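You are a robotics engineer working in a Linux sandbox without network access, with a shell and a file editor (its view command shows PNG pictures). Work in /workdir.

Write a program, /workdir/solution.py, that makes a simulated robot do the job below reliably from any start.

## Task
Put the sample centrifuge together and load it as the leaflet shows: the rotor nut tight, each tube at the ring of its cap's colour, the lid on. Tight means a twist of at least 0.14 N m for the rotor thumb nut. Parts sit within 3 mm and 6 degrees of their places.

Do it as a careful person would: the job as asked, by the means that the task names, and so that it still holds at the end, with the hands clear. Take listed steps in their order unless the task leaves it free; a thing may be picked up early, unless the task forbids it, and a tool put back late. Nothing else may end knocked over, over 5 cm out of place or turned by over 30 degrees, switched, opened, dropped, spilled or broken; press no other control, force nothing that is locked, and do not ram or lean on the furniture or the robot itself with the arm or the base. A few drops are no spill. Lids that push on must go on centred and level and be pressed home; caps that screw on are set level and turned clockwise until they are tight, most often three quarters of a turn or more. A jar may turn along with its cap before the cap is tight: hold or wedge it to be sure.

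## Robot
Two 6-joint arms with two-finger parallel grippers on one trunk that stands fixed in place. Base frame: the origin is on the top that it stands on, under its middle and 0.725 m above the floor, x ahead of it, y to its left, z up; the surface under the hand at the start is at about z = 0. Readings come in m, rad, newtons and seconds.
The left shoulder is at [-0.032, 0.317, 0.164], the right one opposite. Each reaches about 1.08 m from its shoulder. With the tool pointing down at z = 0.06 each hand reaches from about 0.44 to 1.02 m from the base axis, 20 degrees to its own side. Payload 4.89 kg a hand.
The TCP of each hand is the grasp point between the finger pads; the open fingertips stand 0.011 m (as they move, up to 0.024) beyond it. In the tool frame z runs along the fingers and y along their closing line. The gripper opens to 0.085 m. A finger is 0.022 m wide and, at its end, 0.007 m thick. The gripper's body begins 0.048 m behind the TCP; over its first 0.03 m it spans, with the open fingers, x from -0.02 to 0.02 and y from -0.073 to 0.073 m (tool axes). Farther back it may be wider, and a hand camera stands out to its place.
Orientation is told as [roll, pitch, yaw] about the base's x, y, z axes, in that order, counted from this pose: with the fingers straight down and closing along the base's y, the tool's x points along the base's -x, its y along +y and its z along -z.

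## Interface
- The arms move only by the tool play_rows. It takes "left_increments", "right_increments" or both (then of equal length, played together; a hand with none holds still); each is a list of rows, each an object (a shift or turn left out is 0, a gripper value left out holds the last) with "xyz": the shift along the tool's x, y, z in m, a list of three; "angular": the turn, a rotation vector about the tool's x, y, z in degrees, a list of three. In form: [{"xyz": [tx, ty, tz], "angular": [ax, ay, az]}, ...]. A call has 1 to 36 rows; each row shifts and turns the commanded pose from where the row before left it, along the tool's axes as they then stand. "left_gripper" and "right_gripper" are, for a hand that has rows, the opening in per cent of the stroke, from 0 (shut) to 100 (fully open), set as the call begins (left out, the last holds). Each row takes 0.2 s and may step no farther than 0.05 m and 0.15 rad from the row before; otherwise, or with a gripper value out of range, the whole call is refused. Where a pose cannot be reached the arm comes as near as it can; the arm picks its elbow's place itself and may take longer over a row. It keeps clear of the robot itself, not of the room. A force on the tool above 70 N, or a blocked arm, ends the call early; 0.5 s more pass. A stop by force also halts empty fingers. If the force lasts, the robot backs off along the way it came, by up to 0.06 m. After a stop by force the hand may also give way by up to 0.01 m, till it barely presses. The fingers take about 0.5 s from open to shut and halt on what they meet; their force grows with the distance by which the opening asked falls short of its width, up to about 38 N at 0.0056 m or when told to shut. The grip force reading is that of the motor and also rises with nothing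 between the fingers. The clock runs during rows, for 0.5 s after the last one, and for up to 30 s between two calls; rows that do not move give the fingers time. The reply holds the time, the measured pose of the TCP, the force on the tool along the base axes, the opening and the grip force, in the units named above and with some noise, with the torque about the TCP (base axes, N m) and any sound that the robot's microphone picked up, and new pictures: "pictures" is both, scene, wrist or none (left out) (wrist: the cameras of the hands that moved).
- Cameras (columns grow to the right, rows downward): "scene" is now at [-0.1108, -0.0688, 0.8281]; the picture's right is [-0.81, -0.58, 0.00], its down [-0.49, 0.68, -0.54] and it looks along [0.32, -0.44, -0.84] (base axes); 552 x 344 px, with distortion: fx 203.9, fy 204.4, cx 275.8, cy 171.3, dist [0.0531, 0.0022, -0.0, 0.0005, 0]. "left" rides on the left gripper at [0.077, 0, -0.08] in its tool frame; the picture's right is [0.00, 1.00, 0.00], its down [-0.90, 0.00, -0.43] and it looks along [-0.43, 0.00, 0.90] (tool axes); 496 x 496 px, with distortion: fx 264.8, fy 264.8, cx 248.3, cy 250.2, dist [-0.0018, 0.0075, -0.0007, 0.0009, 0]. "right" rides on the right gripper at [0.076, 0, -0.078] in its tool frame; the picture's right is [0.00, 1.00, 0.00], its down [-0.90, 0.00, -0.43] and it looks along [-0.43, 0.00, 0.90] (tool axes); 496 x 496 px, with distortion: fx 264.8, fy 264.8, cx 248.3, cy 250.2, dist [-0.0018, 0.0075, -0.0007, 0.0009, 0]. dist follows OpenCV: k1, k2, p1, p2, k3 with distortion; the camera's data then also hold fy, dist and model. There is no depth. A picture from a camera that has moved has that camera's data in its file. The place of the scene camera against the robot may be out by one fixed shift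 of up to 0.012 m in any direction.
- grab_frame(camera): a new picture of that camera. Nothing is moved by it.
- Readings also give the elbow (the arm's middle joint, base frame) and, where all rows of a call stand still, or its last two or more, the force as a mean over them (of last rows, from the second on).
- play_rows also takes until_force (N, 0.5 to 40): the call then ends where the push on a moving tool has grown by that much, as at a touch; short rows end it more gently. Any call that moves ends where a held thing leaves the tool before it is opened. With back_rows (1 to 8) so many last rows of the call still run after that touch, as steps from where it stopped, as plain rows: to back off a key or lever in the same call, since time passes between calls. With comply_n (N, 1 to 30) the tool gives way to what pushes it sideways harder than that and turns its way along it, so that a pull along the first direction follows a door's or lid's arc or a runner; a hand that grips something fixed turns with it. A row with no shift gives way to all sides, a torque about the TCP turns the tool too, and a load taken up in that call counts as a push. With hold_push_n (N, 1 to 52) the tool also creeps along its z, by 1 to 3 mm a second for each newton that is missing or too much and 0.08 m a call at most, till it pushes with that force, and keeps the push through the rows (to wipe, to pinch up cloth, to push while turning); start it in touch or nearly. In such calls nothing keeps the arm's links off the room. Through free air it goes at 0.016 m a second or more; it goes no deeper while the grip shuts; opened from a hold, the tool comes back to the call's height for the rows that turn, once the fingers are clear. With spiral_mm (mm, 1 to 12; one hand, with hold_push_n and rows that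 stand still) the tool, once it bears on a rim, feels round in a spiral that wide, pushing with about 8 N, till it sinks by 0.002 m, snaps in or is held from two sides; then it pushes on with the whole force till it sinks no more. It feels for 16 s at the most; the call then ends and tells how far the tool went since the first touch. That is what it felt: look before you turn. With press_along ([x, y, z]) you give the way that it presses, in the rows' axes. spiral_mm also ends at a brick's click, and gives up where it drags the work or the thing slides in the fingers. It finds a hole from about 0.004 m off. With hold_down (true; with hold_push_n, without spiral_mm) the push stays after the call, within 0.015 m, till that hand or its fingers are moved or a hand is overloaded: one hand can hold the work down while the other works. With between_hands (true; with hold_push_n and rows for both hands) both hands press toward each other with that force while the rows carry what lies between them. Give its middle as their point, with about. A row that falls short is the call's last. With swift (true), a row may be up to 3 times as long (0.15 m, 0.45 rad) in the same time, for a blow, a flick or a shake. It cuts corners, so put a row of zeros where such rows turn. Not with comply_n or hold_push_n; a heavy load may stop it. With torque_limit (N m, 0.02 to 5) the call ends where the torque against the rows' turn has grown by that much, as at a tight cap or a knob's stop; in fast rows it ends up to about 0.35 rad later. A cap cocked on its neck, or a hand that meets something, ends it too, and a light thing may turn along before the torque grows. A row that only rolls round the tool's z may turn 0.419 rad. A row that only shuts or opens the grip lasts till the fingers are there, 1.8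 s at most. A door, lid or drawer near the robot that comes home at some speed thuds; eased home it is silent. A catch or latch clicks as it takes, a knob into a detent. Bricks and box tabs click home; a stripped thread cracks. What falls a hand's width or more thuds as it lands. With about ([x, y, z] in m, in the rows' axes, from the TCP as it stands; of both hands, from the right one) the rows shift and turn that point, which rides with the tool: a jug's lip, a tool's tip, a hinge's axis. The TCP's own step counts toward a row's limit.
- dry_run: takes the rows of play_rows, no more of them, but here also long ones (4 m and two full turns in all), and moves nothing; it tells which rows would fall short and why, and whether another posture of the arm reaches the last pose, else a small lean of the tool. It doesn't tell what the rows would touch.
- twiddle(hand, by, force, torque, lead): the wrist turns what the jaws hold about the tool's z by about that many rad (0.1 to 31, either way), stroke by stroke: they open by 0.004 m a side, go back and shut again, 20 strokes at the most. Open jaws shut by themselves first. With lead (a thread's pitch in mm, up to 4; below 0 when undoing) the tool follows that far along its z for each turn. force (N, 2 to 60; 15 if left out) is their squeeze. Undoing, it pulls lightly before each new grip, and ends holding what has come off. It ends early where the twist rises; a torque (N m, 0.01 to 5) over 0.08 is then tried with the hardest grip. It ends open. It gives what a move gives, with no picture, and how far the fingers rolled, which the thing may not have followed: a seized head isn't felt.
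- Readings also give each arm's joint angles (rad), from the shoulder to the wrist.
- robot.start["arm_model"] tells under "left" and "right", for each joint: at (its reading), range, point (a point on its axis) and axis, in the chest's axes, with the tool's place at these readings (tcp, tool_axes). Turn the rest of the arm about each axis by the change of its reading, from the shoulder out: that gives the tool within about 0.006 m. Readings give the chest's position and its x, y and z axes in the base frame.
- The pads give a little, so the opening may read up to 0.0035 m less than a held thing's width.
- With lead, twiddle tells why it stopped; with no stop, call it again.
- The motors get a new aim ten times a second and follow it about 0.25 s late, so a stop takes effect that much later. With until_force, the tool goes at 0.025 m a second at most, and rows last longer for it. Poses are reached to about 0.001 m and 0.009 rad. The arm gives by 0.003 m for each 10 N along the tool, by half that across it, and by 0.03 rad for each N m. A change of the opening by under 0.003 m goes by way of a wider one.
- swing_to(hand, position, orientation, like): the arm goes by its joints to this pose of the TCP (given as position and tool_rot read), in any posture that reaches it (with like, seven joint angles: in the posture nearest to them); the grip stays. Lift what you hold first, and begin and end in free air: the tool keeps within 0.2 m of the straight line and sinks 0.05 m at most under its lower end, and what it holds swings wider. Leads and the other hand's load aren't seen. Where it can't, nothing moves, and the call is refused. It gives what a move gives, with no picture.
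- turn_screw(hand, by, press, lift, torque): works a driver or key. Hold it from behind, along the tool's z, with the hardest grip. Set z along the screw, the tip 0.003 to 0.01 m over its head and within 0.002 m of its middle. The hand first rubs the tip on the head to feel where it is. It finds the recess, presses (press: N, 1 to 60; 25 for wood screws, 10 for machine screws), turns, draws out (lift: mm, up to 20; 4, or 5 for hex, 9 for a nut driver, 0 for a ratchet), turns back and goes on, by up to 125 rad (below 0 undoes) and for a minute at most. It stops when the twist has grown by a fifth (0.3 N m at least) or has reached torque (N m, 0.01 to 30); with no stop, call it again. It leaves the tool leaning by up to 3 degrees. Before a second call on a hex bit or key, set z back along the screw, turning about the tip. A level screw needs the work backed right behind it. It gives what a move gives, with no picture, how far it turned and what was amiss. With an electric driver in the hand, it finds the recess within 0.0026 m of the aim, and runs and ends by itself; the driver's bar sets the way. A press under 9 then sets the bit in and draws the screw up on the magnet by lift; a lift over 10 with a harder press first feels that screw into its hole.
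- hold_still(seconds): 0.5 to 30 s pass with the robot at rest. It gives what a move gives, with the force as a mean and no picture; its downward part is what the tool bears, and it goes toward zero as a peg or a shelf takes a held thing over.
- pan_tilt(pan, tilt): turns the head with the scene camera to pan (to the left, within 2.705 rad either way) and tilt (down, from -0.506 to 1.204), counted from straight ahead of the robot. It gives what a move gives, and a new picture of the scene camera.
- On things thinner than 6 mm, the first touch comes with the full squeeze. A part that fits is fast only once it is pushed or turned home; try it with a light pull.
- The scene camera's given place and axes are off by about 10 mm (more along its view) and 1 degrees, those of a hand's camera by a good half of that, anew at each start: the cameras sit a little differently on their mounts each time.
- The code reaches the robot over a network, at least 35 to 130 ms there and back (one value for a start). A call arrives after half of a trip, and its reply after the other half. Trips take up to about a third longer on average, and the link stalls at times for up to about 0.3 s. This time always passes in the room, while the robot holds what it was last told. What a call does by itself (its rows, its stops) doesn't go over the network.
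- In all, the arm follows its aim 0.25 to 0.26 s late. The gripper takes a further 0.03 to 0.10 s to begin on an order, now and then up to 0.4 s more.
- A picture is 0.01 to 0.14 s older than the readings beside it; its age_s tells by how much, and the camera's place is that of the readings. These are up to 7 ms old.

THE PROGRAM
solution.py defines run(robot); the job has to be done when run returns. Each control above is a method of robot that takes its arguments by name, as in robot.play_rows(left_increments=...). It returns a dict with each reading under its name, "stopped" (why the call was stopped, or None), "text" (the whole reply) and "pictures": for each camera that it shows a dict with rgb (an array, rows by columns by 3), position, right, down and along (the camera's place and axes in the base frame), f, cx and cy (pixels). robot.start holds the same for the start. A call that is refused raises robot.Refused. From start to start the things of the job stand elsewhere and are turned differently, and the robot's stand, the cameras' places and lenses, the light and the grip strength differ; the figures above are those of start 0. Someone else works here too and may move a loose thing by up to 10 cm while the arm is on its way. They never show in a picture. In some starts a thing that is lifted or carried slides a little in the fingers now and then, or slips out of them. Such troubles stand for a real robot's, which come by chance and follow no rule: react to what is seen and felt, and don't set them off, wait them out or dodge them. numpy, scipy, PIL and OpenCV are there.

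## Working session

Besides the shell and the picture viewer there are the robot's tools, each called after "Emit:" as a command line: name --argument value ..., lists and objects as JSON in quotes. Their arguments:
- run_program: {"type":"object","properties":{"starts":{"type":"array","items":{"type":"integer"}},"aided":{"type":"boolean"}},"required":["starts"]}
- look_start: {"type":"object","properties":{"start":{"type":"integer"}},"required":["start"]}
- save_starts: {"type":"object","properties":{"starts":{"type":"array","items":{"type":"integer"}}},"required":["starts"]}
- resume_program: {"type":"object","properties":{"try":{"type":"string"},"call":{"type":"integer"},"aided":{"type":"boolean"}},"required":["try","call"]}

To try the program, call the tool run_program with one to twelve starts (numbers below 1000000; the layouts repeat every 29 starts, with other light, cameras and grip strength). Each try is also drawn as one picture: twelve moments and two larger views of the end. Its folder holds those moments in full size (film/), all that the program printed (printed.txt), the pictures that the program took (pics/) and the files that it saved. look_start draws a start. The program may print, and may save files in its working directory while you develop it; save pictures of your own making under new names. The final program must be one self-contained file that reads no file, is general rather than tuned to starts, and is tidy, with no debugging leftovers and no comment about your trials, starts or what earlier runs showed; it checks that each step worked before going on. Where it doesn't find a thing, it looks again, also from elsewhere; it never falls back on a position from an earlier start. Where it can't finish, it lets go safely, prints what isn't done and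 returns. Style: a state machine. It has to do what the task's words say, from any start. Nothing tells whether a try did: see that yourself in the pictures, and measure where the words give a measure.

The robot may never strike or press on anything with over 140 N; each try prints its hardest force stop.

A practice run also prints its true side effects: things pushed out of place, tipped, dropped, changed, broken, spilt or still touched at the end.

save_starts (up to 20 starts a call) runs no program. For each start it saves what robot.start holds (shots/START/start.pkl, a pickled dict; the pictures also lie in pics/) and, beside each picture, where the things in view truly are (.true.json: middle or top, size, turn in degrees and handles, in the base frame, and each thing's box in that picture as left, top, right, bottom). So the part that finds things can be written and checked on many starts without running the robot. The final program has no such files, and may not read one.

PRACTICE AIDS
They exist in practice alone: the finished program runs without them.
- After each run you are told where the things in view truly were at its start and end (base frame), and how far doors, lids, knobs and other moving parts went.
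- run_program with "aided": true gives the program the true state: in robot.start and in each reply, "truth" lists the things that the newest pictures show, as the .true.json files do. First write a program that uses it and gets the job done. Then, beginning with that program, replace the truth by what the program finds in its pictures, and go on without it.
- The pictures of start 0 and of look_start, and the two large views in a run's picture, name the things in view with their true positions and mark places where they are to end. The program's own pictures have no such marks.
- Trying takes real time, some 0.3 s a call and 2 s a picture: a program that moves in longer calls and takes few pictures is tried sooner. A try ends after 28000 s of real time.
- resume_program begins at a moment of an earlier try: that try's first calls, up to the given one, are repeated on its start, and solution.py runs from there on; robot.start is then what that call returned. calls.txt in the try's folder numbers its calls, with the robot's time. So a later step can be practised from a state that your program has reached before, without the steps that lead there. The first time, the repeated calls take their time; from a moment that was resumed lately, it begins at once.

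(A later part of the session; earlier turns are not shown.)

```bash
cd /workdir; cat src/h_job.py
```

```text
# ---------------------------------------------------------------- the job

class State(Enum):
    LOCATE = auto()
    CALIBRATE = auto()
    MEASURE = auto()
    SURVEY = auto()
    CHOOSE = auto()
    SEARCH = auto()
    INSPECT = auto()
    APPROACH = auto()
    GRIP = auto()
    SET_DOWN = auto()
    CARRY = auto()
    FIT = auto()
    TIGHTEN = auto()
    CHECK = auto()
    RECOVER = auto()
    FINISH = auto()
    END = auto()


class Step(NamedTuple):
    kind: Kind
    ring: int = 0

    def __str__(self):
        return f"{self.kind.name} {self.ring + 1}" if self.kind.count > 1 else self.kind.name


class Job:
    """The state machine. Each state is a method that returns the next state or raises Trouble."""
    PATIENCE = 12       # how often a state may come up within one step; choosing and approaching, thrice that
    TWIST = 0.3         # N m for the nut, which needs 0.14

    def __init__(self, robot):
        self.room = Room()
        self.rig = Rig(robot, self.room)
        self.scout = Scout(self.rig)
        self.planner = Planner(self.scout)
        self.steps = [Step(kind, ring) for kind in KINDS[1:] for ring in range(kind.count)]
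        self.visits = Counter()
        self.unseen = None
        self.calibrated = []
        self.rotor = None           # the rotor's place on the spindle
        self.ring_colours = []
        self.plan = None
        self.hand = None
        self.held = None            # the held part's place in the tool frame
        self.goal = None
        self.misplaced = 0          # how many of the best set-downs to pass over, as they failed
        self.tight = False          # whether the nut has taken the twist
        self.losses = {kind: [] for kind in KINDS}      # where parts went missing
        self.phantoms = []          # where this step's part seemed to be, but was not
        self.failed = None          # the state in which the last trouble came up

    def run(self):
        state = State.LOCATE
        while state is not State.END:
            self.visits[state] += 1
            if self.visits[state] > self.PATIENCE * (3 if state in (State.CHOOSE, State.APPROACH) else 1):
                state = State.FINISH
            try:
                state = getattr(self, state.name.lower())()
            except Exception as trouble:
                print(f"{state.name.lower()}: {trouble}")
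                self.failed, state = state, State.END if state is State.FINISH else State.RECOVER
        print("Not done: " + ", ".join(map(str, self.steps)) if self.steps else "Done: the centrifuge is loaded and shut.")

    @property
    def kind(self):
        return self.steps[0].kind

    @property
    def colour(self):
        return self.ring_colours[self.steps[0].ring] if self.kind is TUBE else ""

    def seat(self):
        """Where the present step's part belongs."""
        kind, ring = self.steps[0]
        if kind is ROTOR:
            return Place.upright(self.room.base.xy, kind.sits, self.room.base.place.yaw)
        if kind in (BUCKET, TUBE):
            return Place.upright(self.rotor.at(ring_middles()[ring]), kind.sits, self.rotor.yaw + RING_ANGLES[ring])
        return Place.upright(self.rotor.origin, kind.sits)

    def on_bench(self, thing):
        room = self.room
        return apart(thing.xy, room.base.xy) > 0.09 and thing.xy[0] < room.back - 0.1 and thing.xy[1] > room.wall

    def holds(self):
        slimmest = min([self.kind.width, *(2 * radius for radius, _, _ in self.kind.flanks)])
        return slimmest - 0.005 < self.rig.width(self.hand) < girth(self.plan.thing, self.plan.pose.yaw) + 0.005

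    def take_up(self, held):
        self.held = held
        self.rig.loads[self.hand] = NO_BALLS if held is None else balls_of(self.kind, held)

    def let_go(self, slack=SLACK):
        self.rig.play(self.hand, [], girth(self.plan.thing, self.plan.pose.yaw) + slack, rest=3)
        self.take_up(None)

    # getting to know the bench

    def locate(self):
        """Find the rotor and the centrifuge roughly, with the cameras as they are given."""
        room, scout, start = self.room, self.scout, self.rig.robot.start
        if self.unseen is None:
            scene = start["pictures"]["scene"]
            walls = side_wall([self.rig.view_of("right", start)]), side_wall([View(scene, camera_of(scene))])
            room.wall = walls[0] or (walls[1] or room.wall) + 0.03
        self.unseen = np.where(scout.cells[:, 1] < room.wall + 1.1, 1.0, 0.1)
        found = {thing.kind: thing for thing in scout.search({BASE: 1, ROTOR: 1}, self.unseen, 10)}
        if len(found) < 2:
            raise Trouble("the centrifuge and its rotor were not both found")
        room.base, room.things = found[BASE], [found[ROTOR]]
        room.clutter, room.back = 0.11, room.base.xy[0] + 0.38
        return State.CALIBRATE

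    def calibrate(self):
        """Calibrate both hand cameras; after three rounds one has to do."""
        for hand in HANDS:
            if hand not in self.calibrated and self.scout.calibrate(hand, self.room.things[0].place):
                self.calibrated.append(hand)
        if len(self.calibrated) < (2 if self.visits[State.CALIBRATE] < 3 else 1):
            raise Trouble("the pictures of the rotor do not agree")
        self.scout.hands = self.calibrated
        return State.MEASURE

    def measure(self):
        """Measure the spindle and the turn of its tang."""
        room, scout = self.room, self.scout
        fresh = self.visits[State.MEASURE] > 1 or self.plan is not None
        found = scout.search({BASE: 1}, scout.interest(room.base.xy, 0.15), 5, [] if fresh else scout.views)
        if not found:
            raise Trouble("the centrifuge was not found")
        room.base = found[0]
        room.base.place = scout.spindle()
        room.back = room.base.xy[0] + 0.39
        room.wall = side_wall([view for view in scout.views if view.hand in scout.hands]) or room.base.xy[1] - 0.545
        self.rig.stops = None
        return State.CHOOSE if self.plan else State.SURVEY

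    def survey(self):
        """Map all the parts, as things to take and as things to keep clear of."""
        room, scout = self.room, self.scout
        unseen = np.maximum(self.unseen, 0.15) * scout.interest(room.base.xy, 0.56)
        found = scout.search({kind: kind.count for kind in KINDS[1:]}, unseen, 12, scout.views, self.on_bench)
        room.things = []
        for thing in found:
            room.add(thing)
        room.clutter = 0.045
        self.visits.clear()
        return State.CHOOSE

    # taking a part

    def candidates(self):
        return [thing for thing in self.room.things if (thing.kind, thing.colour) == (self.kind, self.colour)]

    def choose(self):
        """Plan the grip. Things for which there is none are looked at again."""
        things = self.candidates()
        plan = self.planner.best([thing for thing in things if thing.sure], self.seat())
        if plan is None:
            return State.INSPECT if things else State.SEARCH
        self.plan, self.hand = plan, plan.hand
        return State.APPROACH

    def search(self):
        """Look for a missing part, standing or fallen: round where it was last, then all over the bench."""
        room, scout = self.room, self.scout
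        near = self.losses[self.kind][-3:] if self.visits[State.SEARCH] % 3 else []
        unseen = np.max([scout.interest(xy, 0.13) for xy in near] or [scout.interest(room.base.xy, 0.6)], axis=0)
        finders = find, functools.partial(find_lying, odds=scout.odds)

        def accept(thing):
            return (thing.colour == self.colour and self.on_bench(thing) and room.vacant(thing.xy)
                    and (thing.sure or all(apart(thing.xy, xy) > 0.01 for xy in self.phantoms)))

        for thing in scout.search({self.kind: 1}, unseen, 5 if near else 10, accept=accept, finders=finders):
            room.add(thing)
        return State.CHOOSE

    def inspect(self):
        """Settle by close pictures whether a doubtful find is the part."""
        thing = min(self.candidates(), key=lambda each: (each.sure, -each.score))
        try:
            place = self.scout.confirm(thing)
        except NoWay:
            place = None
        self.room.remove(thing)
        if place is None:
            self.phantoms.append(thing.xy)
        else:
            self.room.add(Thing(thing.kind, place, 1.0, thing.colour))
        return State.CHOOSE

    def approach(self):
        """Look at the part from just above it. The hand goes in only if the part is where the plan has it."""
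        _, hand, thing, pose, _ = self.plan
        onward = [backed_off(pose, 0.04), backed_off(pose, 0.02), pose, lifted(pose, thing)]
        view = self.rig.look_from(hand, backed_off(pose), opening_for(thing, pose.yaw), onward)
        place = self.scout.spot(self.scout.note(view), thing)
        self.room.remove(thing)
        if place is None:
            self.losses[thing.kind].append(thing.xy)
            self.planner.failures.append((hand, pose))
            return State.SEARCH
        moved, thing.place = apart(place.origin, thing.place.origin), place
        self.room.add(thing)
        grips = [grip for grip in self.planner.grips(hand, thing, [pose.pitch]) if abs(wrap(grip[1].yaw - pose.yaw)) < 0.12]
        if moved > 0.006 or not grips:
            return State.CHOOSE
        _, self.goal = min(grips, key=lambda grip: grip[0])
        return State.GRIP

    def grip(self):
        rig, hand, thing = self.rig, self.hand, self.plan.thing
        for left in (0.007, 0.0):
            lag = np.maximum(rig.aim[hand].origin - rig.pose(hand).p, (-1, -1, -0.001))
            if rig.slide(hand, backed_off(self.goal, left).shifted(0.9 * lag), 0.005, until_force=5, rest=1)["stopped"]:
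                rig.slide(hand, backed_off(self.goal))
                raise Trouble(f"the fingers met something on their way to the {thing.kind.name}")
        before = rig.pose(hand)
        rig.play(hand, [], 0.0, rest=4)
        if not self.holds():
            self.let_go()
            rig.slide(hand, backed_off(self.goal))
            raise Trouble(f"the {thing.kind.name} was not between the fingers")
        self.room.remove(thing)
        if thing.kind is TUBE and not thing.lying:
            self.room.holes.append(thing.xy)
        self.take_up(held_as(thing, before._replace(p=rig.pose(hand).p)))
        if rig.slide(hand, lifted(self.goal, thing), 0.015, rest=1)["stopped"] or not self.holds():
            raise Trouble(f"the {thing.kind.name} did not come up")
        self.visits[State.CARRY] = self.visits[State.FIT] = 0
        return State.CARRY if self.plan.direct else State.SET_DOWN

    def look_at_load(self, poses, height):
        """Take the held part to this height over the first reachable of these poses, and measure how it sits."""
        for pose in poses:
            over = pose.shifted((height - self.held.carried_by(pose.frame).origin[2]) * UP)
            try:
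                view = self.rig.look_from(self.hand, over, then=[pose])
            except NoWay:
                continue
            if not self.holds():
                raise Trouble(f"the {self.kind.name} is no longer in the fingers")
            seen = in_hand(view, self.kind, self.held)
            if seen.match > 0.4:
                self.take_up(seen.place)
            elif height == CARRY_Z:
                raise Trouble(f"the {self.kind.name} does not show as it was taken")
            return pose, view
        raise NoWay(f"no way was found to put the {self.kind.name} down")

    def lower(self, pose, force):
        """Lower the hand till it touches or is just under this pose. Returns how far above the pose it is."""
        reply = self.rig.slide(self.hand, pose.shifted(-0.001 * UP), 0.003, until_force=force, rest=1)
        if not self.holds():
            raise Trouble(f"the {self.kind.name} is no longer in the fingers: {reply['stopped']}")
        return self.rig.pose(self.hand).p[2] - pose.p[2]

    def set_down(self):
        """Put the held part down, at worst where it was, to take it anew with a grip that serves better."""
        kind, planned, thing = self.kind, self.held, self.plan.thing
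        poses = self.planner.set_downs(self.hand, kind, planned, self.seat())
        back = put_pose(planned, thing.place.origin, self.plan.pose.yaw, thing.lying and kind.lies[1])
        pose, _ = self.look_at_load(
            itertools.chain(itertools.islice(poses, self.misplaced, self.misplaced + 8), [back]), 0.08)
        if pose is back:
            self.planner.failures.append((self.hand, self.plan.pose))
        place = planned.carried_by(pose.frame)
        pose = put_pose(self.held, place.origin, pose.yaw, place.axes[2, 2] < 0.5 and kind.lies[1])
        self.misplaced += 3
        if self.rig.gap(self.hand, pose, kind.width + SLACK, low=True) < -0.003:
            raise Trouble(f"the {kind.name} has slid too far to be put down here")
        self.release(pose)
        self.misplaced = 0
        return State.CHOOSE

    def release(self, pose):
        """Lower the held part by touch to about this pose, and leave it there."""
        rig, hand, kind = self.rig, self.hand, self.kind
        rig.slide(hand, pose.shifted(0.05 * UP), 0.015)
        spare = min(0.03, fingertip_z(pose) - 0.001)
        if self.lower(pose.shifted(-spare * UP), 3) - spare > 0.01:
            raise Trouble(f"something is where the {kind.name} was to go")
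        thing = Thing(kind, at_rest(kind, self.held.carried_by(rig.frame(hand))), 1.0, self.colour)
        self.let_go()
        self.room.add(thing)
        rig.slide(hand, backed_off(rig.pose(hand)), 0.015)

    # fitting a part

    def carry(self):
        """Bring the part over its seat, and measure both in one picture."""
        kind = self.kind
        fits = sorted(self.planner.fits(self.hand, kind, self.held, self.seat()), key=lambda each: each[0])
        if not fits or self.visits[State.CARRY] > 3:
            return State.SET_DOWN
        retries = (self.visits[State.CARRY] - 1) % max(len(fits), 1)
        pose, view = self.look_at_load([pose for _, pose in fits[retries:] + fits[:retries]], CARRY_Z)
        if kind not in (ROTOR, LID):
            self.find_rotor(view)
        seat = self.seat()
        yaws = seat_yaws(kind, self.held, seat) if kind is ROTOR else [pose.yaw]
        self.goal = put_pose(self.held, seat.origin, min(yaws, key=lambda yaw: abs(wrap(yaw - pose.yaw))))
        if self.rig.gap(self.hand, self.goal, kind.width, skip=[self.room.base], low=True) < 0.002:
            raise Trouble(f"the {kind.name} sits too far askew in the fingers")
        return State.FIT

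    def find_rotor(self, view):
        """Measure the mounted rotor anew; it has some play on the tang, and the centrifuge may have been moved."""
        def measured(guess):
            return max((fit([view], ROTOR, guess.changed(np.array([0, 0, 0, 0, 0, turn])), (0.002, 0.002, 0, 0, 0, 0.03))
                        for turn in (0.0, 0.05, -0.05)), key=lambda each: each.match)

        seen = measured(self.rotor)
        if seen.match < 0.4:
            moved = [measured(Place.upright(thing.xy, ROTOR.sits, self.rotor.yaw + wrap(thing.place.yaw - self.rotor.yaw, math.pi)))
                     for thing in find(view, ROTOR, self.rotor.origin, 0.13, ROTOR.sits)[:1]]
            if not moved or moved[0].match < 0.6:
                raise Trouble("the rotor does not show where it was")
            seen = moved[0]
        self.rotor = seen.place
        self.room.base.place = self.room.base.place._replace(origin=point(seen.place.origin, 0.0))

    def fit(self):
        """Lower the part onto its seat, feeling for the hole or the tang where it catches."""
        rig, hand, kind, goal = self.rig, self.hand, self.kind, self.goal
        goal = goal.shifted(rig.settle(hand, goal.shifted((kind.enters - kind.sits + 0.004) * UP), self.held.origin))
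        if kind is BUCKET:
            goal = goal.shifted(max(0.0, ROTOR_TOP + 0.0025 - fingertip_z(goal)) * UP)
        push = {"press_along": (-UP @ goal.axes).tolist(), "hold_push_n": 9}
        short = self.lower(goal, 7)
        for turn in (0.0, 0.0, 0.06, -0.06) if kind is ROTOR else (0.0,):
            if short > 0.004:
                if turn:
                    rig.slide(hand, put_pose(self.held, self.seat().origin + (short + 0.003) * UP, goal.yaw + turn), 0.003)
                rig.play(hand, [], rest=5, spiral_mm=3, **push)
                short = self.lower(rig.pose(hand).at_height(goal.p[2]), 7)
        if short > 0.004:
            raise Trouble(f"the {kind.name} stays {1000 * short:.0f} mm above its seat")
        if kind is LID:
            rig.play(hand, [], rest=6, **push)
            rig.slide(hand, rig.pose(hand).at_height(goal.p[2] + short))
        self.let_go(0.012)
        rig.slide(hand, rig.pose(hand).shifted(0.075 * UP), 0.015)
        self.tight = False
        return State.CHECK

    def tighten(self):
        """Spin the nut down with the wrist till it takes the twist."""
        rig = self.rig
        middle = point(self.rotor.origin, NUT_TIGHT + 0.0075 + TIP)
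        turns = []
        for hand in self.scout.hands:
            gaps = [rig.gap(hand, Pose(middle, yaw), 0.05, skip=[self.room.base], low=True) for yaw in YAWS]
            turns += [(self.planner.strain(hand, Pose(middle, yaw), gap) + np.mean(np.less(gaps, 0)) * 3, hand, yaw)
                      for yaw, gap in zip(YAWS, gaps) if gap > Rig.SAFE]
        if not turns:
            raise Trouble("no hand reaches the nut")
        _, self.hand, yaw = min(turns)
        pose = Pose(middle, yaw)
        self.find_rotor(rig.look_from(self.hand, pose.shifted(0.07 * UP), NUT.width + SLACK, [pose]))
        pose = Pose(point(self.rotor.origin, middle[2]), yaw)
        pose = pose.shifted(rig.settle(self.hand, pose.shifted(0.025 * UP)))
        for _ in range(6):
            if rig.slide(self.hand, pose, 0.005, until_force=6)["stopped"]:
                raise Trouble("the fingers met something beside the nut")
            reply = rig.call("twiddle", self.hand, hand=self.hand, by=25, force=15, torque=self.TWIST, lead=1.25)
            if rig.width(self.hand) < NUT.width:
                raise Trouble("the nut is not between the fingers")
            if "twist" in (reply["stopped"] or ""):
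                rig.slide(self.hand, rig.pose(self.hand).shifted(0.07 * UP), 0.015)
                self.tight, self.visits[State.CHECK] = True, 0
                return State.CHECK
            pose = Pose(point(rig.pose(self.hand).p, middle[2]), rig.pose(self.hand).yaw)
        raise Trouble("the nut turns without getting tight")

    def check(self):
        """See in a picture that the part is home."""
        kind, seat = self.kind, self.seat()
        views = self.scout.views_over(self.hand, seat.at(kind.height * UP), self.visits[State.CHECK] > 1)
        if kind is ROTOR:
            home = self.check_rotor(views[0])
        else:
            if kind is not LID:
                self.find_rotor(views[0])
            heights = [kind.sits] if kind is not NUT else [NUT_TIGHT] if self.tight else np.linspace(NUT.sits, NUT_TIGHT, 3)
            home = any(is_home(views, kind, Place.upright(self.seat().origin, z), self.colour) for z in heights)
        if not home:
            self.tight = False
            raise Trouble(f"the {kind.name} does not show in its place")
        if kind is NUT and not self.tight:
            return State.TIGHTEN
        if kind is LID:
            self.room.add(Thing(LID, seat, 1.0))
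        self.steps.pop(0)
        self.visits.clear()
        self.phantoms = []
        return State.CHOOSE if self.steps else State.FINISH

    def check_rotor(self, view):
        """Whether the rotor sits level and low on the spindle. Reads the colours of its rings."""
        for thing in find(view, ROTOR, self.room.base.xy, 0.01, ROTOR.sits)[:1]:
            seen = fit([view], ROTOR, thing.place, (0.002, 0.002, 0.004, 0.03, 0.03, 0.05))
            if seen.match > 0.6 and abs(seen.place.origin[2] - ROTOR.sits) < 0.003:
                self.rotor = Place.upright(seen.place.origin, ROTOR.sits, seen.place.yaw)
                rims = [band(view, self.rotor.at(middle), 0.0145, 0.0165) for middle in ring_middles()]
                shares = [[tinted(rim, colour).mean() for colour in COLOURS] for rim in rims]
                self.ring_colours = [COLOURS[index] for index in linear_sum_assignment(
                    np.repeat(shares, 2, axis=1), maximize=True)[1] // 2]
                return True
        return False

    # trouble and the end

    def rise(self):
        """Lift the working hand straight up, clear of what it was at."""
        rig, hand = self.rig, self.hand
        pose = rig.pose(hand)
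        lowest = min([pose.p[2] - TIP, *(placed(rig.loads[hand], pose)[:, 2] - 0.01)])
        for rise in np.arange(CARRY_Z - lowest, 0.0, -0.02):
            if rig.gap(hand, pose.shifted(rise * UP), rig.width(hand)) > Rig.SAFE:
                rig.slide(hand, pose.shifted(rise * UP), 0.015, rest=1)
                break

    def recover(self):
        """Get clear, see what the fingers hold, and take up the step again from there."""
        self.visits[State.RECOVER] -= 1
        if self.failed in (State.LOCATE, State.CALIBRATE):
            return State.LOCATE
        if self.failed in (State.MEASURE, State.SURVEY) or self.hand is None:
            return self.failed
        if self.failed is State.RECOVER:
            return State.FINISH
        dropped = self.held is not None and not self.holds()
        here = self.rig.pose(self.hand).p[:2]
        if dropped or self.failed is State.CHECK:
            self.losses[self.kind].append(here)
        if dropped:
            self.let_go()
        self.rise()
        if self.held is not None:
            return State.SET_DOWN if self.failed is State.SET_DOWN else State.CARRY
        if dropped:
            return State.CHECK if apart(here, self.seat().origin) < 0.04 else State.SEARCH
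        if self.failed is State.TIGHTEN or self.failed is State.CHECK and self.visits[State.CHECK] % 3:
            return State.CHECK
        if self.failed in (State.APPROACH, State.GRIP):
            self.planner.failures.append((self.hand, self.plan.pose))
        return State.SEARCH if self.failed is State.CHECK else State.CHOOSE

    def finish(self):
        """Put what is still held back where it was taken, and take both hands clear."""
        rig = self.rig
        if self.held is not None:
            rig.travel(self.hand, lifted(self.plan.pose, self.plan.thing))
            self.release(self.plan.pose)
        for hand in HANDS:
            if rig.pose(hand).p[2] < 0.33:
                rig.retire(hand, rig.rests_clear_of(hand, rig.balls(rig.other(hand))))
        return State.END


def run(robot):
    Job(robot).run()
```

```bash
cd /workdir; cat src/g_plan.py; cat src/a_head.py; cat dev/drop2.py; cat dev/log.py
```

```text
# ---------------------------------------------------------------- planning grips

YAWS = np.radians(np.arange(-180, 180, 15))
SLACK = 0.02            # how much wider than the part the fingers open
CARRY_Z = 0.19          # z of a carried part's underside over the centrifuge
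STEEP = 1.22            # the largest pitch at which a hand can stand a part down


class Plan(NamedTuple):
    """How to take a part. One that is not direct has to be set down and taken anew."""
    cost: float
    hand: str
    thing: Thing
    pose: Pose
    direct: bool


def girth(thing, yaw):
    """A part's width between the fingers; a lying one can also be taken by its two ends."""
    endwise = thing.lying and abs(heading(yaw) @ thing.place.axes[:, 2]) < 0.5
    return thing.kind.height if endwise else thing.kind.width


def opening_for(thing, yaw):
    return girth(thing, yaw) + (SLACK / 2 if thing.lying else SLACK)


def grip_pose(thing, yaw, pitch):
    """The tool pose with the pads round the part's grip and their corners clear of what is under it.

    A lying part that the hand could not stand up is taken by its middle.
    """
    kind = thing.kind
    across, _, along = Pose(UP, yaw, pitch).axes.T
    hold = kind.hold if -along @ thing.place.axes[:, 2] > math.cos(STEEP) else kind.height / 2
    tip = thing.place.at(hold * UP) + kind.bite * along
    lean = abs(across[2])
    too_low = max(0.0, max(thing.place.origin[2] + kind.floor, 0.0) + 0.002 - (tip[2] - PAD * lean))
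    aside = min(0.007, too_low / lean) if lean > 0.1 else 0.0
    tip += math.copysign(aside, pitch) * across + (too_low - aside * lean) / along[2] * along
    return Pose(tip - TIP * along, yaw, pitch)


def fingertip_z(pose):
    """Height of the lowest corner of the fingers."""
    return pose.p[2] - TIP * math.cos(pose.pitch) - PAD * abs(math.sin(pose.pitch))


def backed_off(pose, by=0.07):
    """The pose from which the hand looks at a part before it goes in: straight down, or if steep along its fingers."""
    return pose.shifted(by * (UP if abs(pose.pitch) < 0.55 else -pose.axes[:, 2]))


def lifted(pose, thing):
    return pose.shifted(0.115 * UP) if thing.kind is TUBE and not thing.lying else backed_off(pose)


def held_as(thing, pose):
    """The part's place in the frame of a tool that has shut on it."""
    place = thing.place
    if thing.kind is not ROTOR and not thing.lying:
        place = Place.upright(thing.xy, place.origin[2], pose.yaw)
    held = place.within(pose.frame)
    return held._replace(origin=held.origin - (0, held.at(thing.kind.height / 2 * UP)[1], 0))


def upright_pitch(held):
    """The tool's pitch at which the held part is upright."""
    x, y, z = held.axes[:, 2]
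    return math.atan2(x, -z) if abs(y) < 0.5 else math.pi / 2


def steepest(kind):
    """The largest pitch at which a hand can fit a part."""
    return STEEP if kind.lies else 0.5


def put_pose(held, origin, yaw, lean=0.0):
    """The tool pose that has the held part at this point, upright or leaning."""
    pitch = upright_pitch(held)
    pose = Pose(origin, yaw, pitch - math.copysign(lean, pitch))
    return pose.shifted(-pose.axes @ held.origin)


def resting(kind, held):
    """How a held part can be set down: the z of its origin, and its lean."""
    low, high = (-0.5, 0.5) if kind is TUBE else (-0.85, STEEP)
    return kind.lies if kind.lies and not low < upright_pitch(held) < high else (kind.stands, 0.0)


def seat_yaws(kind, held, seat):
    """Tool yaws for a seat, the best first: the slot on the tang, or the fingers along the circle of rings."""
    if kind is ROTOR:
        return seat.yaw - bearing(put_pose(held, UP, 0.0).axes @ held.axes[:, 0]) + np.array([0, math.pi])
    if kind in (BUCKET, TUBE):
        return seat.yaw + np.add.outer((0, math.pi), (0, -0.35, 0.35)).ravel()
    return YAWS


class Planner:
    """Chooses the hand and the poses for taking a part and for putting it down."""
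    PITCHES = ((0.0,), (0.17, -0.17, 0.35, -0.35), (0.09, 0.26, -0.26, 0.44, -0.44, 0.52, -0.52),
               (0.6, -0.6, 0.68, -0.68, 0.76, -0.76, 0.85, 0.95))

    def __init__(self, scout):
        self.scout, self.rig, self.room = scout, scout.rig, scout.room
        self.failures = []          # the grips (hand, pose) that did not work

    def strain(self, hand, pose, gap):
        """The cost of a pose that leaves this gap."""
        arm = self.rig.arms[hand]
        body = arm.body(pose)
        low = body.hand[body.hand[:, 2] - body.hand[:, 3] < 0.052]
        over_clutter = ramp(self.scout.clearance(low[:, :2]).min(initial=1.0), 0.025, 0.0)
        return (2 * ramp(gap, 0.03, 0.0) + 15 * ramp(gap, Rig.SAFE, 0.0) + 0.1 * abs(body.roll) + 4 * over_clutter
                + (5 if pose.pitch > 0 else 7) * abs(pose.pitch) + ramp(arm.azimuth(pose)[1], 0.65, 0.9))

    def doubt(self, hand, pose):
        """The cost of a grip for being like those that failed."""
        unlike = [math.hypot(wrap(pose.yaw - failed.yaw), 2 * (pose.pitch - failed.pitch))
                  for side, failed in self.failures if side == hand and apart(pose.p, failed.p) < 0.04]
        return sum(1 + 5 * ramp(each, 0.6, 0.0) + 15 * (each < 0.1) for each in unlike)

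    def grips(self, hand, thing, pitches):
        """Feasible grip poses, each with its cost. Steep ones may stop short, for a part that is up against something."""
        kind = thing.kind
        foot = min((arm.foot for arm in self.rig.arms.values()), key=lambda foot: apart(foot, thing.xy))
        yaws = wrap(bearing(thing.place.axes[:, 2]) + YAWS[::6] if thing.lying else bearing(thing.xy - foot[:2]) + YAWS)
        for pitch, yaw, short in itertools.product(pitches, yaws, (0.0, 0.004, 0.008, 0.011)):
            if short and (abs(pitch) < 0.7 or kind not in (WASHER, NUT)):
                continue
            pose = grip_pose(thing, yaw, pitch).shifted(math.copysign(short, pitch) * heading(yaw))
            opening = opening_for(thing, yaw)
            gap = self.rig.gap(hand, pose, opening, NO_BALLS, [thing], low=True) if opening < STROKE else -1.0
            if gap > 0:
                load = balls_of(kind, held_as(thing, pose))
                gap = min(gap, self.rig.gap(hand, lifted(pose, thing), opening, load, [thing], low=True),
                          self.rig.gap(hand, backed_off(pose, 0.03), opening, NO_BALLS, [thing], low=True))
            if gap > 0 and self.rig.can_make_way(hand, [pose, lifted(pose, thing)], opening):
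                cramped = self.rig.gap(hand, pose.shifted(CARRY_Z * UP), kind.width, NO_BALLS) < Rig.SAFE
                pads = pose.p + TIP * pose.axes[:, 2] + np.outer((1, -1), (opening / 2 + 0.004) * pose.axes[:, 1])
                cluttered = ramp(self.scout.clearance(pads).min(), 0.012, 0.0) if pads[0, 2] < 0.03 else 0.0
                yield (self.strain(hand, pose, gap) + (2 + 8 * thing.lying) * cluttered + 1.5 * cramped + 600 * short
                       + self.doubt(hand, pose)), pose

    def puts(self, hand, kind, held, origin, yaws, height, lean=0.0):
        """Feasible poses that put a held part at a point, coming down from this height, each with its cost."""
        load = balls_of(kind, held)
        for yaw in yaws:
            pose = put_pose(held, origin, yaw, lean)
            seated = [self.room.base] if origin[2] > 0.03 else []
            gap = self.rig.gap(hand, pose, kind.width + SLACK, load, seated, low=True)
            if gap > 0:
                over = pose.shifted((height - origin[2]) * UP)
                gap = min(gap, *(self.rig.gap(hand, each, kind.width + SLACK, load, seated, low=True)
                                 for each in ([over] if seated else [over, backed_off(pose)])))
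            if gap > 0:
                yield self.strain(hand, pose, gap), pose

    def fits(self, hand, kind, held, seat):
        """Feasible poses that put a held part on its seat, each with its cost."""
        if abs(upright_pitch(held)) < steepest(kind):
            for cost, pose in self.puts(hand, kind, held, seat.origin, seat_yaws(kind, held, seat), CARRY_Z):
                yield cost + (kind in (BUCKET, TUBE)) * 0.4 * abs(wrap(pose.yaw - seat.yaw)), pose

    def plans(self, thing, seat, pitches):
        """For each hand its cheapest grip that also serves at the seat, and its cheapest one with set-downs."""
        kind = thing.kind
        for hand in self.scout.hands:
            grips = sorted(self.grips(hand, thing, pitches), key=lambda grip: grip[0])
            hopeless = set()
            for cost, pose in grips:
                held = held_as(thing, pose)
                pitch = round(upright_pitch(held), 2)
                if abs(pitch) < steepest(kind) - 0.1 and pitch not in hopeless:
                    fits = [each for each, _ in self.fits(hand, kind, held, seat)]
                    if fits:
                        yield Plan(cost + min(fits), hand, thing, pose, True)
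                        break
                    if kind is not ROTOR:
                        hopeless.add(pitch)
            if grips and (thing.lying or kind is not TUBE):
                yield min((Plan(cost + (16 if resting(kind, held_as(thing, pose))[1] else 7), hand, thing, pose, False)
                           for cost, pose in grips), key=lambda plan: plan.cost)

    def best(self, things, seat):
        """The cheapest plan for one of these things, or None; the hand leans only as far as it has to."""
        plans = []
        for pitches, enough in zip(self.PITCHES, (4, 7, 10, 0)):
            plans += [plan for thing in things for plan in self.plans(thing, seat, pitches)]
            if any(plan.cost < enough for plan in plans):
                break
        return min(plans, key=lambda plan: plan.cost, default=None)

    def bare_spots(self, near, seat, size):
        """Points of bare bench with this much room, the roomy ones on the way to the seat first."""
        spots = self.scout.cells * (1, 1, 0)
        spare = self.scout.clearance(spots) - size
        costs = (np.linalg.norm(spots - near, axis=1) + np.linalg.norm(spots - seat.origin, axis=1)
                 - 10 * np.minimum(spare, 0.04))
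        chosen = []
        for index in np.argsort(costs):
            if spare[index] > 0.012 and all(apart(spots[index], other) > 0.03 for other in chosen):
                chosen.append(spots[index])
        return chosen

    def set_downs(self, hand, kind, held, seat):
        """Poses that put a held part where it can be taken better: on bare bench, an upright tube in the rack."""
        room, (z, lean) = self.room, resting(kind, held)
        racked = kind is TUBE and not lean
        spots = (list(filter(room.vacant, room.holes[::-1])) if racked
                 else self.bare_spots(self.rig.pose(hand).p, seat, kind.radius))
        for spot in spots:
            puts = sorted(self.puts(hand, kind, held, point(spot, z), YAWS[::2], 0.08, lean), key=lambda put: put[0])
            for cost, pose in puts[:None if lean else 1]:
                thing = Thing(kind, held.carried_by(pose.frame), 1.0)
                balls = balls_of(kind, thing.place)
                if racked or (cost < 5 + 7 * abs(pose.pitch) and room.thing_gap(balls) > 0.02
                              and (self.scout.clearance(balls) - balls[:, 3]).min() > 0.008
                              and any(plan.cost < (14 if lean else 4)
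                                      for plan in self.plans(thing, seat, (-0.44, 0.85) if lean else (0.0,)))):
                    yield pose
"""Assemble and load the sample centrifuge with two arms.

The leaflet's order is rotor, clamp washer, thumb nut, six buckets, six tubes, lid.
A state machine (class Job) takes each part through find, grip, carry, fit and check.
All places come from the hand cameras, whose mounts are calibrated on the rotor first.
Lengths are in metres, angles in radians.
"""
import functools
import heapq
import itertools
import math
from collections import Counter
from dataclasses import dataclass
from enum import Enum, auto
from typing import NamedTuple

import cv2
import numpy as np
from scipy.ndimage import distance_transform_edt, label, maximum_filter
from scipy.optimize import least_squares, linear_sum_assignment
from scipy.spatial.transform import Rotation

HANDS = ("left", "right")
UP = np.array([0.0, 0.0, 1.0])
NO_BALLS = np.empty((0, 4))


def hook(job, say):
    # practice only: shortened job in which three buckets are let fall
    job.steps = [s for s in job.steps if s.kind is BUCKET and s.ring < 3]
    for t in [t for t in job.room.things if t.kind is BUCKET and not (job.plan and t is job.plan.thing)][2:]: t.colour = 'x'
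    done = set(); grip0 = job.grip; rng = np.random.default_rng(int(1e4 * abs(job.rig.pose('left').p).sum()))
    def grip():
        r = grip0(); rig, h = job.rig, job.hand
        if job.steps[0] not in done:
            done.add(job.steps[0]); here = rig.pose(h)
            for k in range(30):
                p = Pose(point(job.plan.thing.xy + rng.normal(0, 0.004, 2), job.kind.height + 0.075), here.yaw + rng.uniform(-1, 1), rng.choice([-0.35, 0.35]))
                if rig.gap(h, p, 0.05, low=True) > 0.008:
                    try: rig.travel(h, p)
                    except NoWay: continue
                    rig.play(h, [], 0.06, rest=8); say('  DROPPED at', p); print('dropped', job.kind.name, np.round(p.p, 3))
                    raise Trouble('practice drop')
        return r
    job.grip = grip


import pickle, time, traceback
np.set_printoptions(precision=4, suppress=True, linewidth=200)
class Tap:
    def __init__(s, robot, out):
        s._r, s._out, s.n, s.start, s.Refused, s.t = robot, out, 0, robot.start, robot.Refused, 0
    def __getattr__(s, name):
        def call(**kw):
            rep = getattr(s._r, name)(**kw); s.n += 1; s.t = rep.get('time', s.t); s.last = rep
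            if name == 'dry_run':
                s.n -= 0
                if 'short' in rep['text']: s._out.write(f"    #{s.n} dry {rep['text'][:250]}\n")
                return rep
            h = kw.get('hand') or ('left' if 'left_increments' in kw else 'right')
            odd = [l for l in rep['text'].split('\n') if not l.startswith(('left_', 'right_', 'chest', 'head', 'time', 'truth', 'left joints', 'right joints', 'stops so far')) and 'picture' not in l[:40] and l.strip()]
            if any(w in ' '.join(odd) for w in ('leant', 'struck', 'thud', 'heard', 'sound', 'left the', 'blocked', 'above 70')): print(f'#{s.n}', ' | '.join(odd)[:140])
            opts = {k: v for k, v in kw.items() if not k.endswith('increments') and k not in ('pictures', 'press_along')}
            s._out.write(f"    #{s.n} {h[0]} {len(kw.get(h + '_increments', []))} {opts or ''} p{np.array(rep[h + '_position'])} r{np.round(rep[h + '_tool_rot'], 3)} w{rep[h + '_width']} F{rep[h + '_force']} e{np.round(1000 * (rep[h + '_position'] - s.rig.aim[h][0]), 1)} {' | '.join(odd)[:330]}\n")
            return rep
        return call
def snapshot(job, name):
    room, rig = job.room, job.rig
    T = lambda t: t and (t.kind.name, tuple(t.place), t.score, t.colour)
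    return dict(state=name, room=dict(wall=room.wall, back=room.back, clutter=room.clutter, nooks=list(room.nooks), holes=list(room.holes)), base=T(room.base), things=[T(t) for t in room.things],
                mounts=dict(rig.mounts), lenses={h: tuple(x) for h, x in rig.lenses.items()}, hands=list(job.scout.hands), steps=[(s.kind.name, s.ring) for s in job.steps],
                rotor=job.rotor and tuple(job.rotor), colours=job.ring_colours, hand=job.hand, held=job.held and tuple(job.held), losses={k.name: list(x) for k, x in job.losses.items()}, tight=job.tight,
                plan=job.plan and (job.plan.hand, T(job.plan.thing), tuple(job.plan.pose), job.plan.direct), goal=job.goal and tuple(job.goal))
def restored(robot, S):
    K = {k.name: k for k in KINDS}; T = lambda t: t and Thing(K[t[0]], Place(*t[1]), t[2], t[3])
    robot.start['arm_model'] = S['arm_model']; robot.start['pictures'] = {h: dict(position=[0, 0, 0], right=[1, 0, 0], down=[0, 1, 0], along=[0, 0, 1]) for h in HANDS}
    job = Job(robot); room, rig = job.room, job.rig
    vars(room).update(S['room']); room.base = T(S['base']); room.things = [T(t) for t in S['things']]
    rig.mounts = S['mounts']; rig.lenses = {h: Place(*x) for h, x in S['lenses'].items()}; rig.stops = None; job.scout.hands = S['hands']
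    job.steps = [Step(K[n], r) for n, r in S['steps']]; job.rotor = S['rotor'] and Place(*S['rotor']); job.ring_colours = S['colours']; job.hand = S['hand']; job.losses.update({K[n]: x for n, x in S.get('losses', {}).items()}); job.tight = S['tight']
    job.scout.bare = S['bare'].astype(np.float32) * 0.001; job.goal = S['goal'] and Pose(*S['goal'])
    if S['plan']:
        t = T(S['plan'][1]); t = next((x for x in room.things if apart(x.xy, t.xy) < 1e-6), t); job.plan = Plan(0, S['plan'][0], t, Pose(*S['plan'][2]), S['plan'][3])
    if S['held']: job.take_up(Place(*S['held']))
    first = getattr(job, 'locate'); job.locate = lambda: State[S['state'].upper()]
    return job
SNAP = None
def hook(job, say): pass
def run(robot):
    snaps = {}
    out = open('log.txt', 'w'); tap = Tap(robot, out); job = restored(tap, SNAP) if SNAP else Job(tap); tap.rig = job.rig; views = []; now = {}
    def say(*a): out.write(' '.join(str(x) for x in a) + '\n'); out.flush()
    orig = job.rig.view_of
    def view_of(hand, reply):
        v = orig(hand, reply)
        views.append(dict(n=tap.n, hand=hand, tool=tuple(v.tool), given=tuple(v.given), opening=v.opening, mount=v.mount, state=now.get('state'), step=now.get('step'),
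                          held=None if job.held is None else tuple(job.held), rotor=None if job.rotor is None else tuple(job.rotor), truth=reply.get('truth'),
                          thing=job.plan and tuple(job.plan.thing.place), picture={k: x for k, x in v.picture.items() if k != 'rgb'}, screens=v.screens))
        return v
    job.rig.view_of = view_of
    hook(job, say)
    def wrapped(name):
        f = getattr(job, name)
        def g():
            now['state'], now['step'] = name, str(job.steps[0]) if job.steps else ''
            snaps[tap.n] = snapshot(job, name)
            say(f'{name.upper()} [{now["step"]}] #{tap.n} t={tap.t:.0f} cpu={time.process_time():.0f}')
            try: r = f()
            except Exception as e:
                say('  TROUBLE', e)
                if not isinstance(e, Trouble): print('CRASH', traceback.format_exc()[-700:])
                raise
            if name in ('search', 'inspect'): say('  cands', [(*np.round(t.xy, 4).tolist(), t.lying and round(bearing(t.place.axes[:, 2]), 2), round(t.score, 2)) for t in job.candidates()])
            if name in ('locate', 'measure', 'survey'):
                say('  wall', job.room.wall, 'base', job.room.base.place.origin, job.room.base.place.yaw, [(t.kind.name, t.colour, *np.round(t.xy, 3).tolist(), round(t.score, 2)) for t in job.room.things])
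            if name == 'calibrate': say('  mounts', job.rig.mounts)
            if name == 'choose' and r is State.APPROACH: p = job.plan; say('  plan', round(p.cost, 2), p.hand, p.thing.xy, p.thing.colour, round(p.pose.yaw, 2), p.pose.pitch, p.direct)
            return r
        return g
    for st in State:
        if st is not State.END: setattr(job, st.name.lower(), wrapped(st.name.lower()))
    G = globals(); fit0, in_hand0, is_home0 = G['fit'], G['in_hand'], G['is_home']
    last = {}
    def fit1(vs, kind, place, *a, **k):
        r = last['r'] = fit0(vs, kind, place, *a, **k); return r
    def is_home1(vs, kind, seat, colour):
        ok = is_home0(vs, kind, seat, colour); r = last['r']
        say('  home', ok, kind.name, 'd', np.round(1000 * (r.place.origin - seat.origin), 1), 'z %.3f match %.2f shown %.2f' % (seat.origin[2], r.match, r.shown)); return ok
    G['is_home'] = is_home1
    spot0 = job.scout.spot
    def spot1(view, thing):
        p = spot0(view, thing)
        say('  spot', None if p is None else (np.round(p.origin, 4).tolist(), np.round(1000 * (p.origin - thing.place.origin), 1).tolist(), round(fit0([view], thing.kind, p, np.zeros(6), reaches=(1.5,)).match, 2)))
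        if p is not None and apart(p.origin, thing.place.origin) > 0.008: print(f'#{tap.n} moved', thing.kind.name, np.round(1000 * (p.origin - thing.place.origin)))
        return p
    job.scout.spot = spot1
    def in_hand1(view, kind, held):
        now['quiet'] = True; r = in_hand0(view, kind, held); now['quiet'] = False
        d = np.round(1000 * (r.place.at(kind.hold * UP) - held.at(kind.hold * UP)), 1); turn = np.round(Rotation.from_matrix(r.place.axes @ held.axes.T).as_rotvec(), 3)
        say('  in_hand', kind.name, 'd', d, 'turn', turn, 'match %.2f' % r.match)
        if np.abs(d).max() > 2.5 or np.abs(turn).max() > 0.05: print(f'#{tap.n} slid', kind.name, d, turn[1], '%.2f' % r.match)
        return r
    G['fit'], G['in_hand'] = fit1, in_hand1
    try: job.run()
    except Exception: print(traceback.format_exc()[-900:])
    finally:
        G['fit'], G['in_hand'], G['is_home'] = fit0, in_hand0, is_home0
        say('END', tap.n, tap.t); print('calls', tap.n, 'time', tap.t, 'pics', len(views), 'cpu', round(time.process_time()))
        pickle.dump(views, open('views.pkl', 'wb')); job.scout.clearance(np.zeros((1, 2))); pickle.dump((snaps, np.minimum(job.scout.bare * 1000, 255).astype(np.uint8), robot.start['arm_model']), open('snaps.pkl', 'wb')); out.close()
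```

```bash
cd /workdir; grep -v '^    #' runs/041_start122/log.txt | cut -c1-220 | tail -70; echo ------; grep -v '^    #' runs/043_start123/log.txt | cut -c1-220 | tail -60
```

```text
RECOVER [bucket 3] #148 t=879 cpu=126
CHOOSE [bucket 3] #149 t=882 cpu=126
  plan 24.46 right [ 0.4452 -0.1401]  0.99 0.26 False
APPROACH [bucket 3] #149 t=882 cpu=127
  spot ([0.4625, -0.114, 0.0108], [-0.0, -0.2, 0.0], np.float64(0.89))
GRIP [bucket 3] #153 t=891 cpu=131
  TROUBLE the fingers met something on their way to the bucket
RECOVER [bucket 3] #155 t=898 cpu=131
CHOOSE [bucket 3] #156 t=900 cpu=131
  plan 25.04 left [ 0.4452 -0.1402]  -2.16 -0.26 False
APPROACH [bucket 3] #156 t=900 cpu=132
  spot ([0.4625, -0.1137, 0.0108], [-0.1, 0.3, 0.0], np.float64(0.8))
GRIP [bucket 3] #160 t=908 cpu=136
  TROUBLE the fingers met something on their way to the bucket
RECOVER [bucket 3] #162 t=916 cpu=136
CHOOSE [bucket 3] #163 t=918 cpu=136
  plan 26.1 right [ 0.4451 -0.1399]  -2.16 -0.26 False
APPROACH [bucket 3] #163 t=918 cpu=137
  spot ([0.4627, -0.1139, 0.0108], [0.2, -0.3, 0.0], np.float64(0.73))
GRIP [bucket 3] #167 t=928 cpu=142
  TROUBLE the fingers met something on their way to the bucket
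RECOVER [bucket 3] #169 t=935 cpu=142
CHOOSE [bucket 3] #170 t=937 cpu=142
  plan 27.17 left [ 0.4453 -0.1401]  0.99 0.52 False
APPROACH [bucket 3] #170 t=937 cpu=142
  spot ([0.4625, -0.1136, 0.0108], [-0.2, 0.3, 0.0], np.float64(0.8))
GRIP [bucket 3] #174 t=948 cpu=146
  TROUBLE the fingers met something on their way to the bucket
RECOVER [bucket 3] #176 t=955 cpu=146
CHOOSE [bucket 3] #177 t=957 cpu=147
  plan 28.58 left [ 0.4451 -0.1399]  -0.58 0.09 False
APPROACH [bucket 3] #177 t=957 cpu=147
  spot ([0.4622, -0.1134, 0.0108], [-0.2, 0.2, 0.0], np.float64(0.67))
GRIP [bucket 3] #179 t=963 cpu=151
  TROUBLE the fingers met something on their way to the bucket
RECOVER [bucket 3] #181 t=970 cpu=151
CHOOSE [bucket 3] #182 t=973 cpu=151
  plan 28.08 right [ 0.4452 -0.1399]  1.0 0.52 False
APPROACH [bucket 3] #182 t=973 cpu=152
  spot ([0.4622, -0.1135, 0.0108], [0.0, -0.1, 0.0], np.float64(0.82))
GRIP [bucket 3] #186 t=982 cpu=156
  TROUBLE the fingers met something on their way to the bucket
RECOVER [bucket 3] #188 t=989 cpu=156
CHOOSE [bucket 3] #189 t=991 cpu=156
  plan 30.21 right [ 0.4452 -0.1399]  2.57 -0.17 False
APPROACH [bucket 3] #189 t=991 cpu=157
  spot ([0.4624, -0.1139, 0.0108], [0.1, -0.4, 0.0], np.float64(0.78))
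GRIP [bucket 3] #191 t=996 cpu=161
  TROUBLE the fingers met something on their way to the bucket
RECOVER [bucket 3] #193 t=1003 cpu=161
CHOOSE [bucket 3] #194 t=1006 cpu=161
  plan 31.41 left [ 0.4452 -0.1403]  -2.15 -0.44 False
APPROACH [bucket 3] #194 t=1006 cpu=161
  spot ([0.4625, -0.1137, 0.0108], [0.1, 0.1, 0.0], np.float64(0.77))
GRIP [bucket 3] #198 t=1015 cpu=165
  TROUBLE the fingers met something on their way to the bucket
RECOVER [bucket 3] #200 t=1021 cpu=165
CHOOSE [bucket 3] #201 t=1024 cpu=165
  plan 32.55 right [ 0.445  -0.1399]  -2.16 -0.44 False
APPROACH [bucket 3] #201 t=1024 cpu=165
  spot ([0.4625, -0.1139, 0.0108], [0.1, -0.2, 0.0], np.float64(0.77))
GRIP [bucket 3] #205 t=1035 cpu=170
  TROUBLE the fingers met something on their way to the bucket
RECOVER [bucket 3] #207 t=1042 cpu=170
CHOOSE [bucket 3] #208 t=1044 cpu=170
  plan 34.4 left [ 0.4451 -0.1401]  -2.16 -0.17 False
APPROACH [bucket 3] #208 t=1044 cpu=170
  spot ([0.4624, -0.1138, 0.0108], [-0.1, 0.1, 0.0], np.float64(0.8))
FINISH [bucket 3] #212 t=1054 cpu=174
END 214 1060.5
------
APPROACH [bucket 3] #130 t=753 cpu=96
  spot ([0.1317, -0.0981, 0.0108], [-1.3, -1.9, 0.0], np.float64(0.65))
GRIP [bucket 3] #134 t=767 cpu=101
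  TROUBLE the fingers met something on their way to the bucket
RECOVER [bucket 3] #136 t=775 cpu=101
CHOOSE [bucket 3] #137 t=778 cpu=101
  plan 22.87 left [ 0.1555 -0.1187]  -2.29 0.44 False
APPROACH [bucket 3] #137 t=778 cpu=102
  spot ([0.1331, -0.0959, 0.0108], [1.3, 2.2, 0.0], np.float64(0.91))
GRIP [bucket 3] #141 t=788 cpu=106
  TROUBLE the fingers met something on their way to the bucket
RECOVER [bucket 3] #143 t=796 cpu=106
CHOOSE [bucket 3] #144 t=799 cpu=106
  plan 25.45 left [ 0.1571 -0.1162]  0.87 0.17 False
APPROACH [bucket 3] #144 t=799 cpu=108
  spot ([0.1334, -0.0962, 0.0108], [0.4, -0.3, 0.0], np.float64(0.81))
GRIP [bucket 3] #149 t=814 cpu=113
  TROUBLE the fingers met something on their way to the bucket
RECOVER [bucket 3] #151 t=822 cpu=113
CHOOSE [bucket 3] #152 t=824 cpu=113
  plan 25.7 right [ 0.1574 -0.1166]  -0.7 0.52 True
APPROACH [bucket 3] #152 t=824 cpu=115
  spot ([0.1333, -0.0961, 0.0108], [-0.1, 0.2, 0.0], np.float64(0.84))
GRIP [bucket 3] #156 t=835 cpu=119
  TROUBLE the fingers met something on their way to the bucket
RECOVER [bucket 3] #158 t=843 cpu=119
CHOOSE [bucket 3] #159 t=845 cpu=119
  plan 29.12 left [ 0.1574 -0.1163]  0.87 -0.17 False
APPROACH [bucket 3] #159 t=845 cpu=121
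  spot ([0.1315, -0.0982, 0.0108], [-1.8, -2.1, 0.0], np.float64(0.66))
GRIP [bucket 3] #163 t=856 cpu=126
  TROUBLE the fingers met something on their way to the bucket
RECOVER [bucket 3] #165 t=864 cpu=126
CHOOSE [bucket 3] #166 t=867 cpu=126
  plan 24.81 right [ 0.1551 -0.1191]  0.85 0.26 False
APPROACH [bucket 3] #166 t=867 cpu=128
  spot ([0.1333, -0.0962, 0.0108], [1.7, 2.0, 0.0], np.float64(0.83))
GRIP [bucket 3] #170 t=883 cpu=135
  TROUBLE the fingers met something on their way to the bucket
RECOVER [bucket 3] #172 t=891 cpu=135
CHOOSE [bucket 3] #172 t=891 cpu=135
  plan 31.08 left [ 0.1574 -0.1165]  0.87 -0.52 False
APPROACH [bucket 3] #172 t=891 cpu=137
  spot ([0.1332, -0.0961, 0.0108], [-0.1, 0.1, 0.0], np.float64(0.77))
GRIP [bucket 3] #176 t=904 cpu=141
  TROUBLE the fingers met something on their way to the bucket
RECOVER [bucket 3] #178 t=912 cpu=141
CHOOSE [bucket 3] #179 t=914 cpu=141
  plan 31.26 left [ 0.1572 -0.1164]  -2.27 0.26 False
APPROACH [bucket 3] #179 t=914 cpu=144
  spot ([0.1331, -0.096, 0.0108], [-0.0, 0.1, 0.0], np.float64(0.88))
GRIP [bucket 3] #183 t=926 cpu=147
  TROUBLE the fingers met something on their way to the bucket
RECOVER [bucket 3] #185 t=934 cpu=147
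CHOOSE [bucket 3] #186 t=936 cpu=147
  plan 33.22 left [ 0.1571 -0.1164]  2.44 0.09 False
APPROACH [bucket 3] #186 t=936 cpu=149
  spot ([0.1329, -0.0961, 0.0108], [-0.2, -0.1, 0.0], np.float64(0.74))
FINISH [bucket 3] #188 t=942 cpu=153
END 190 953.4
```

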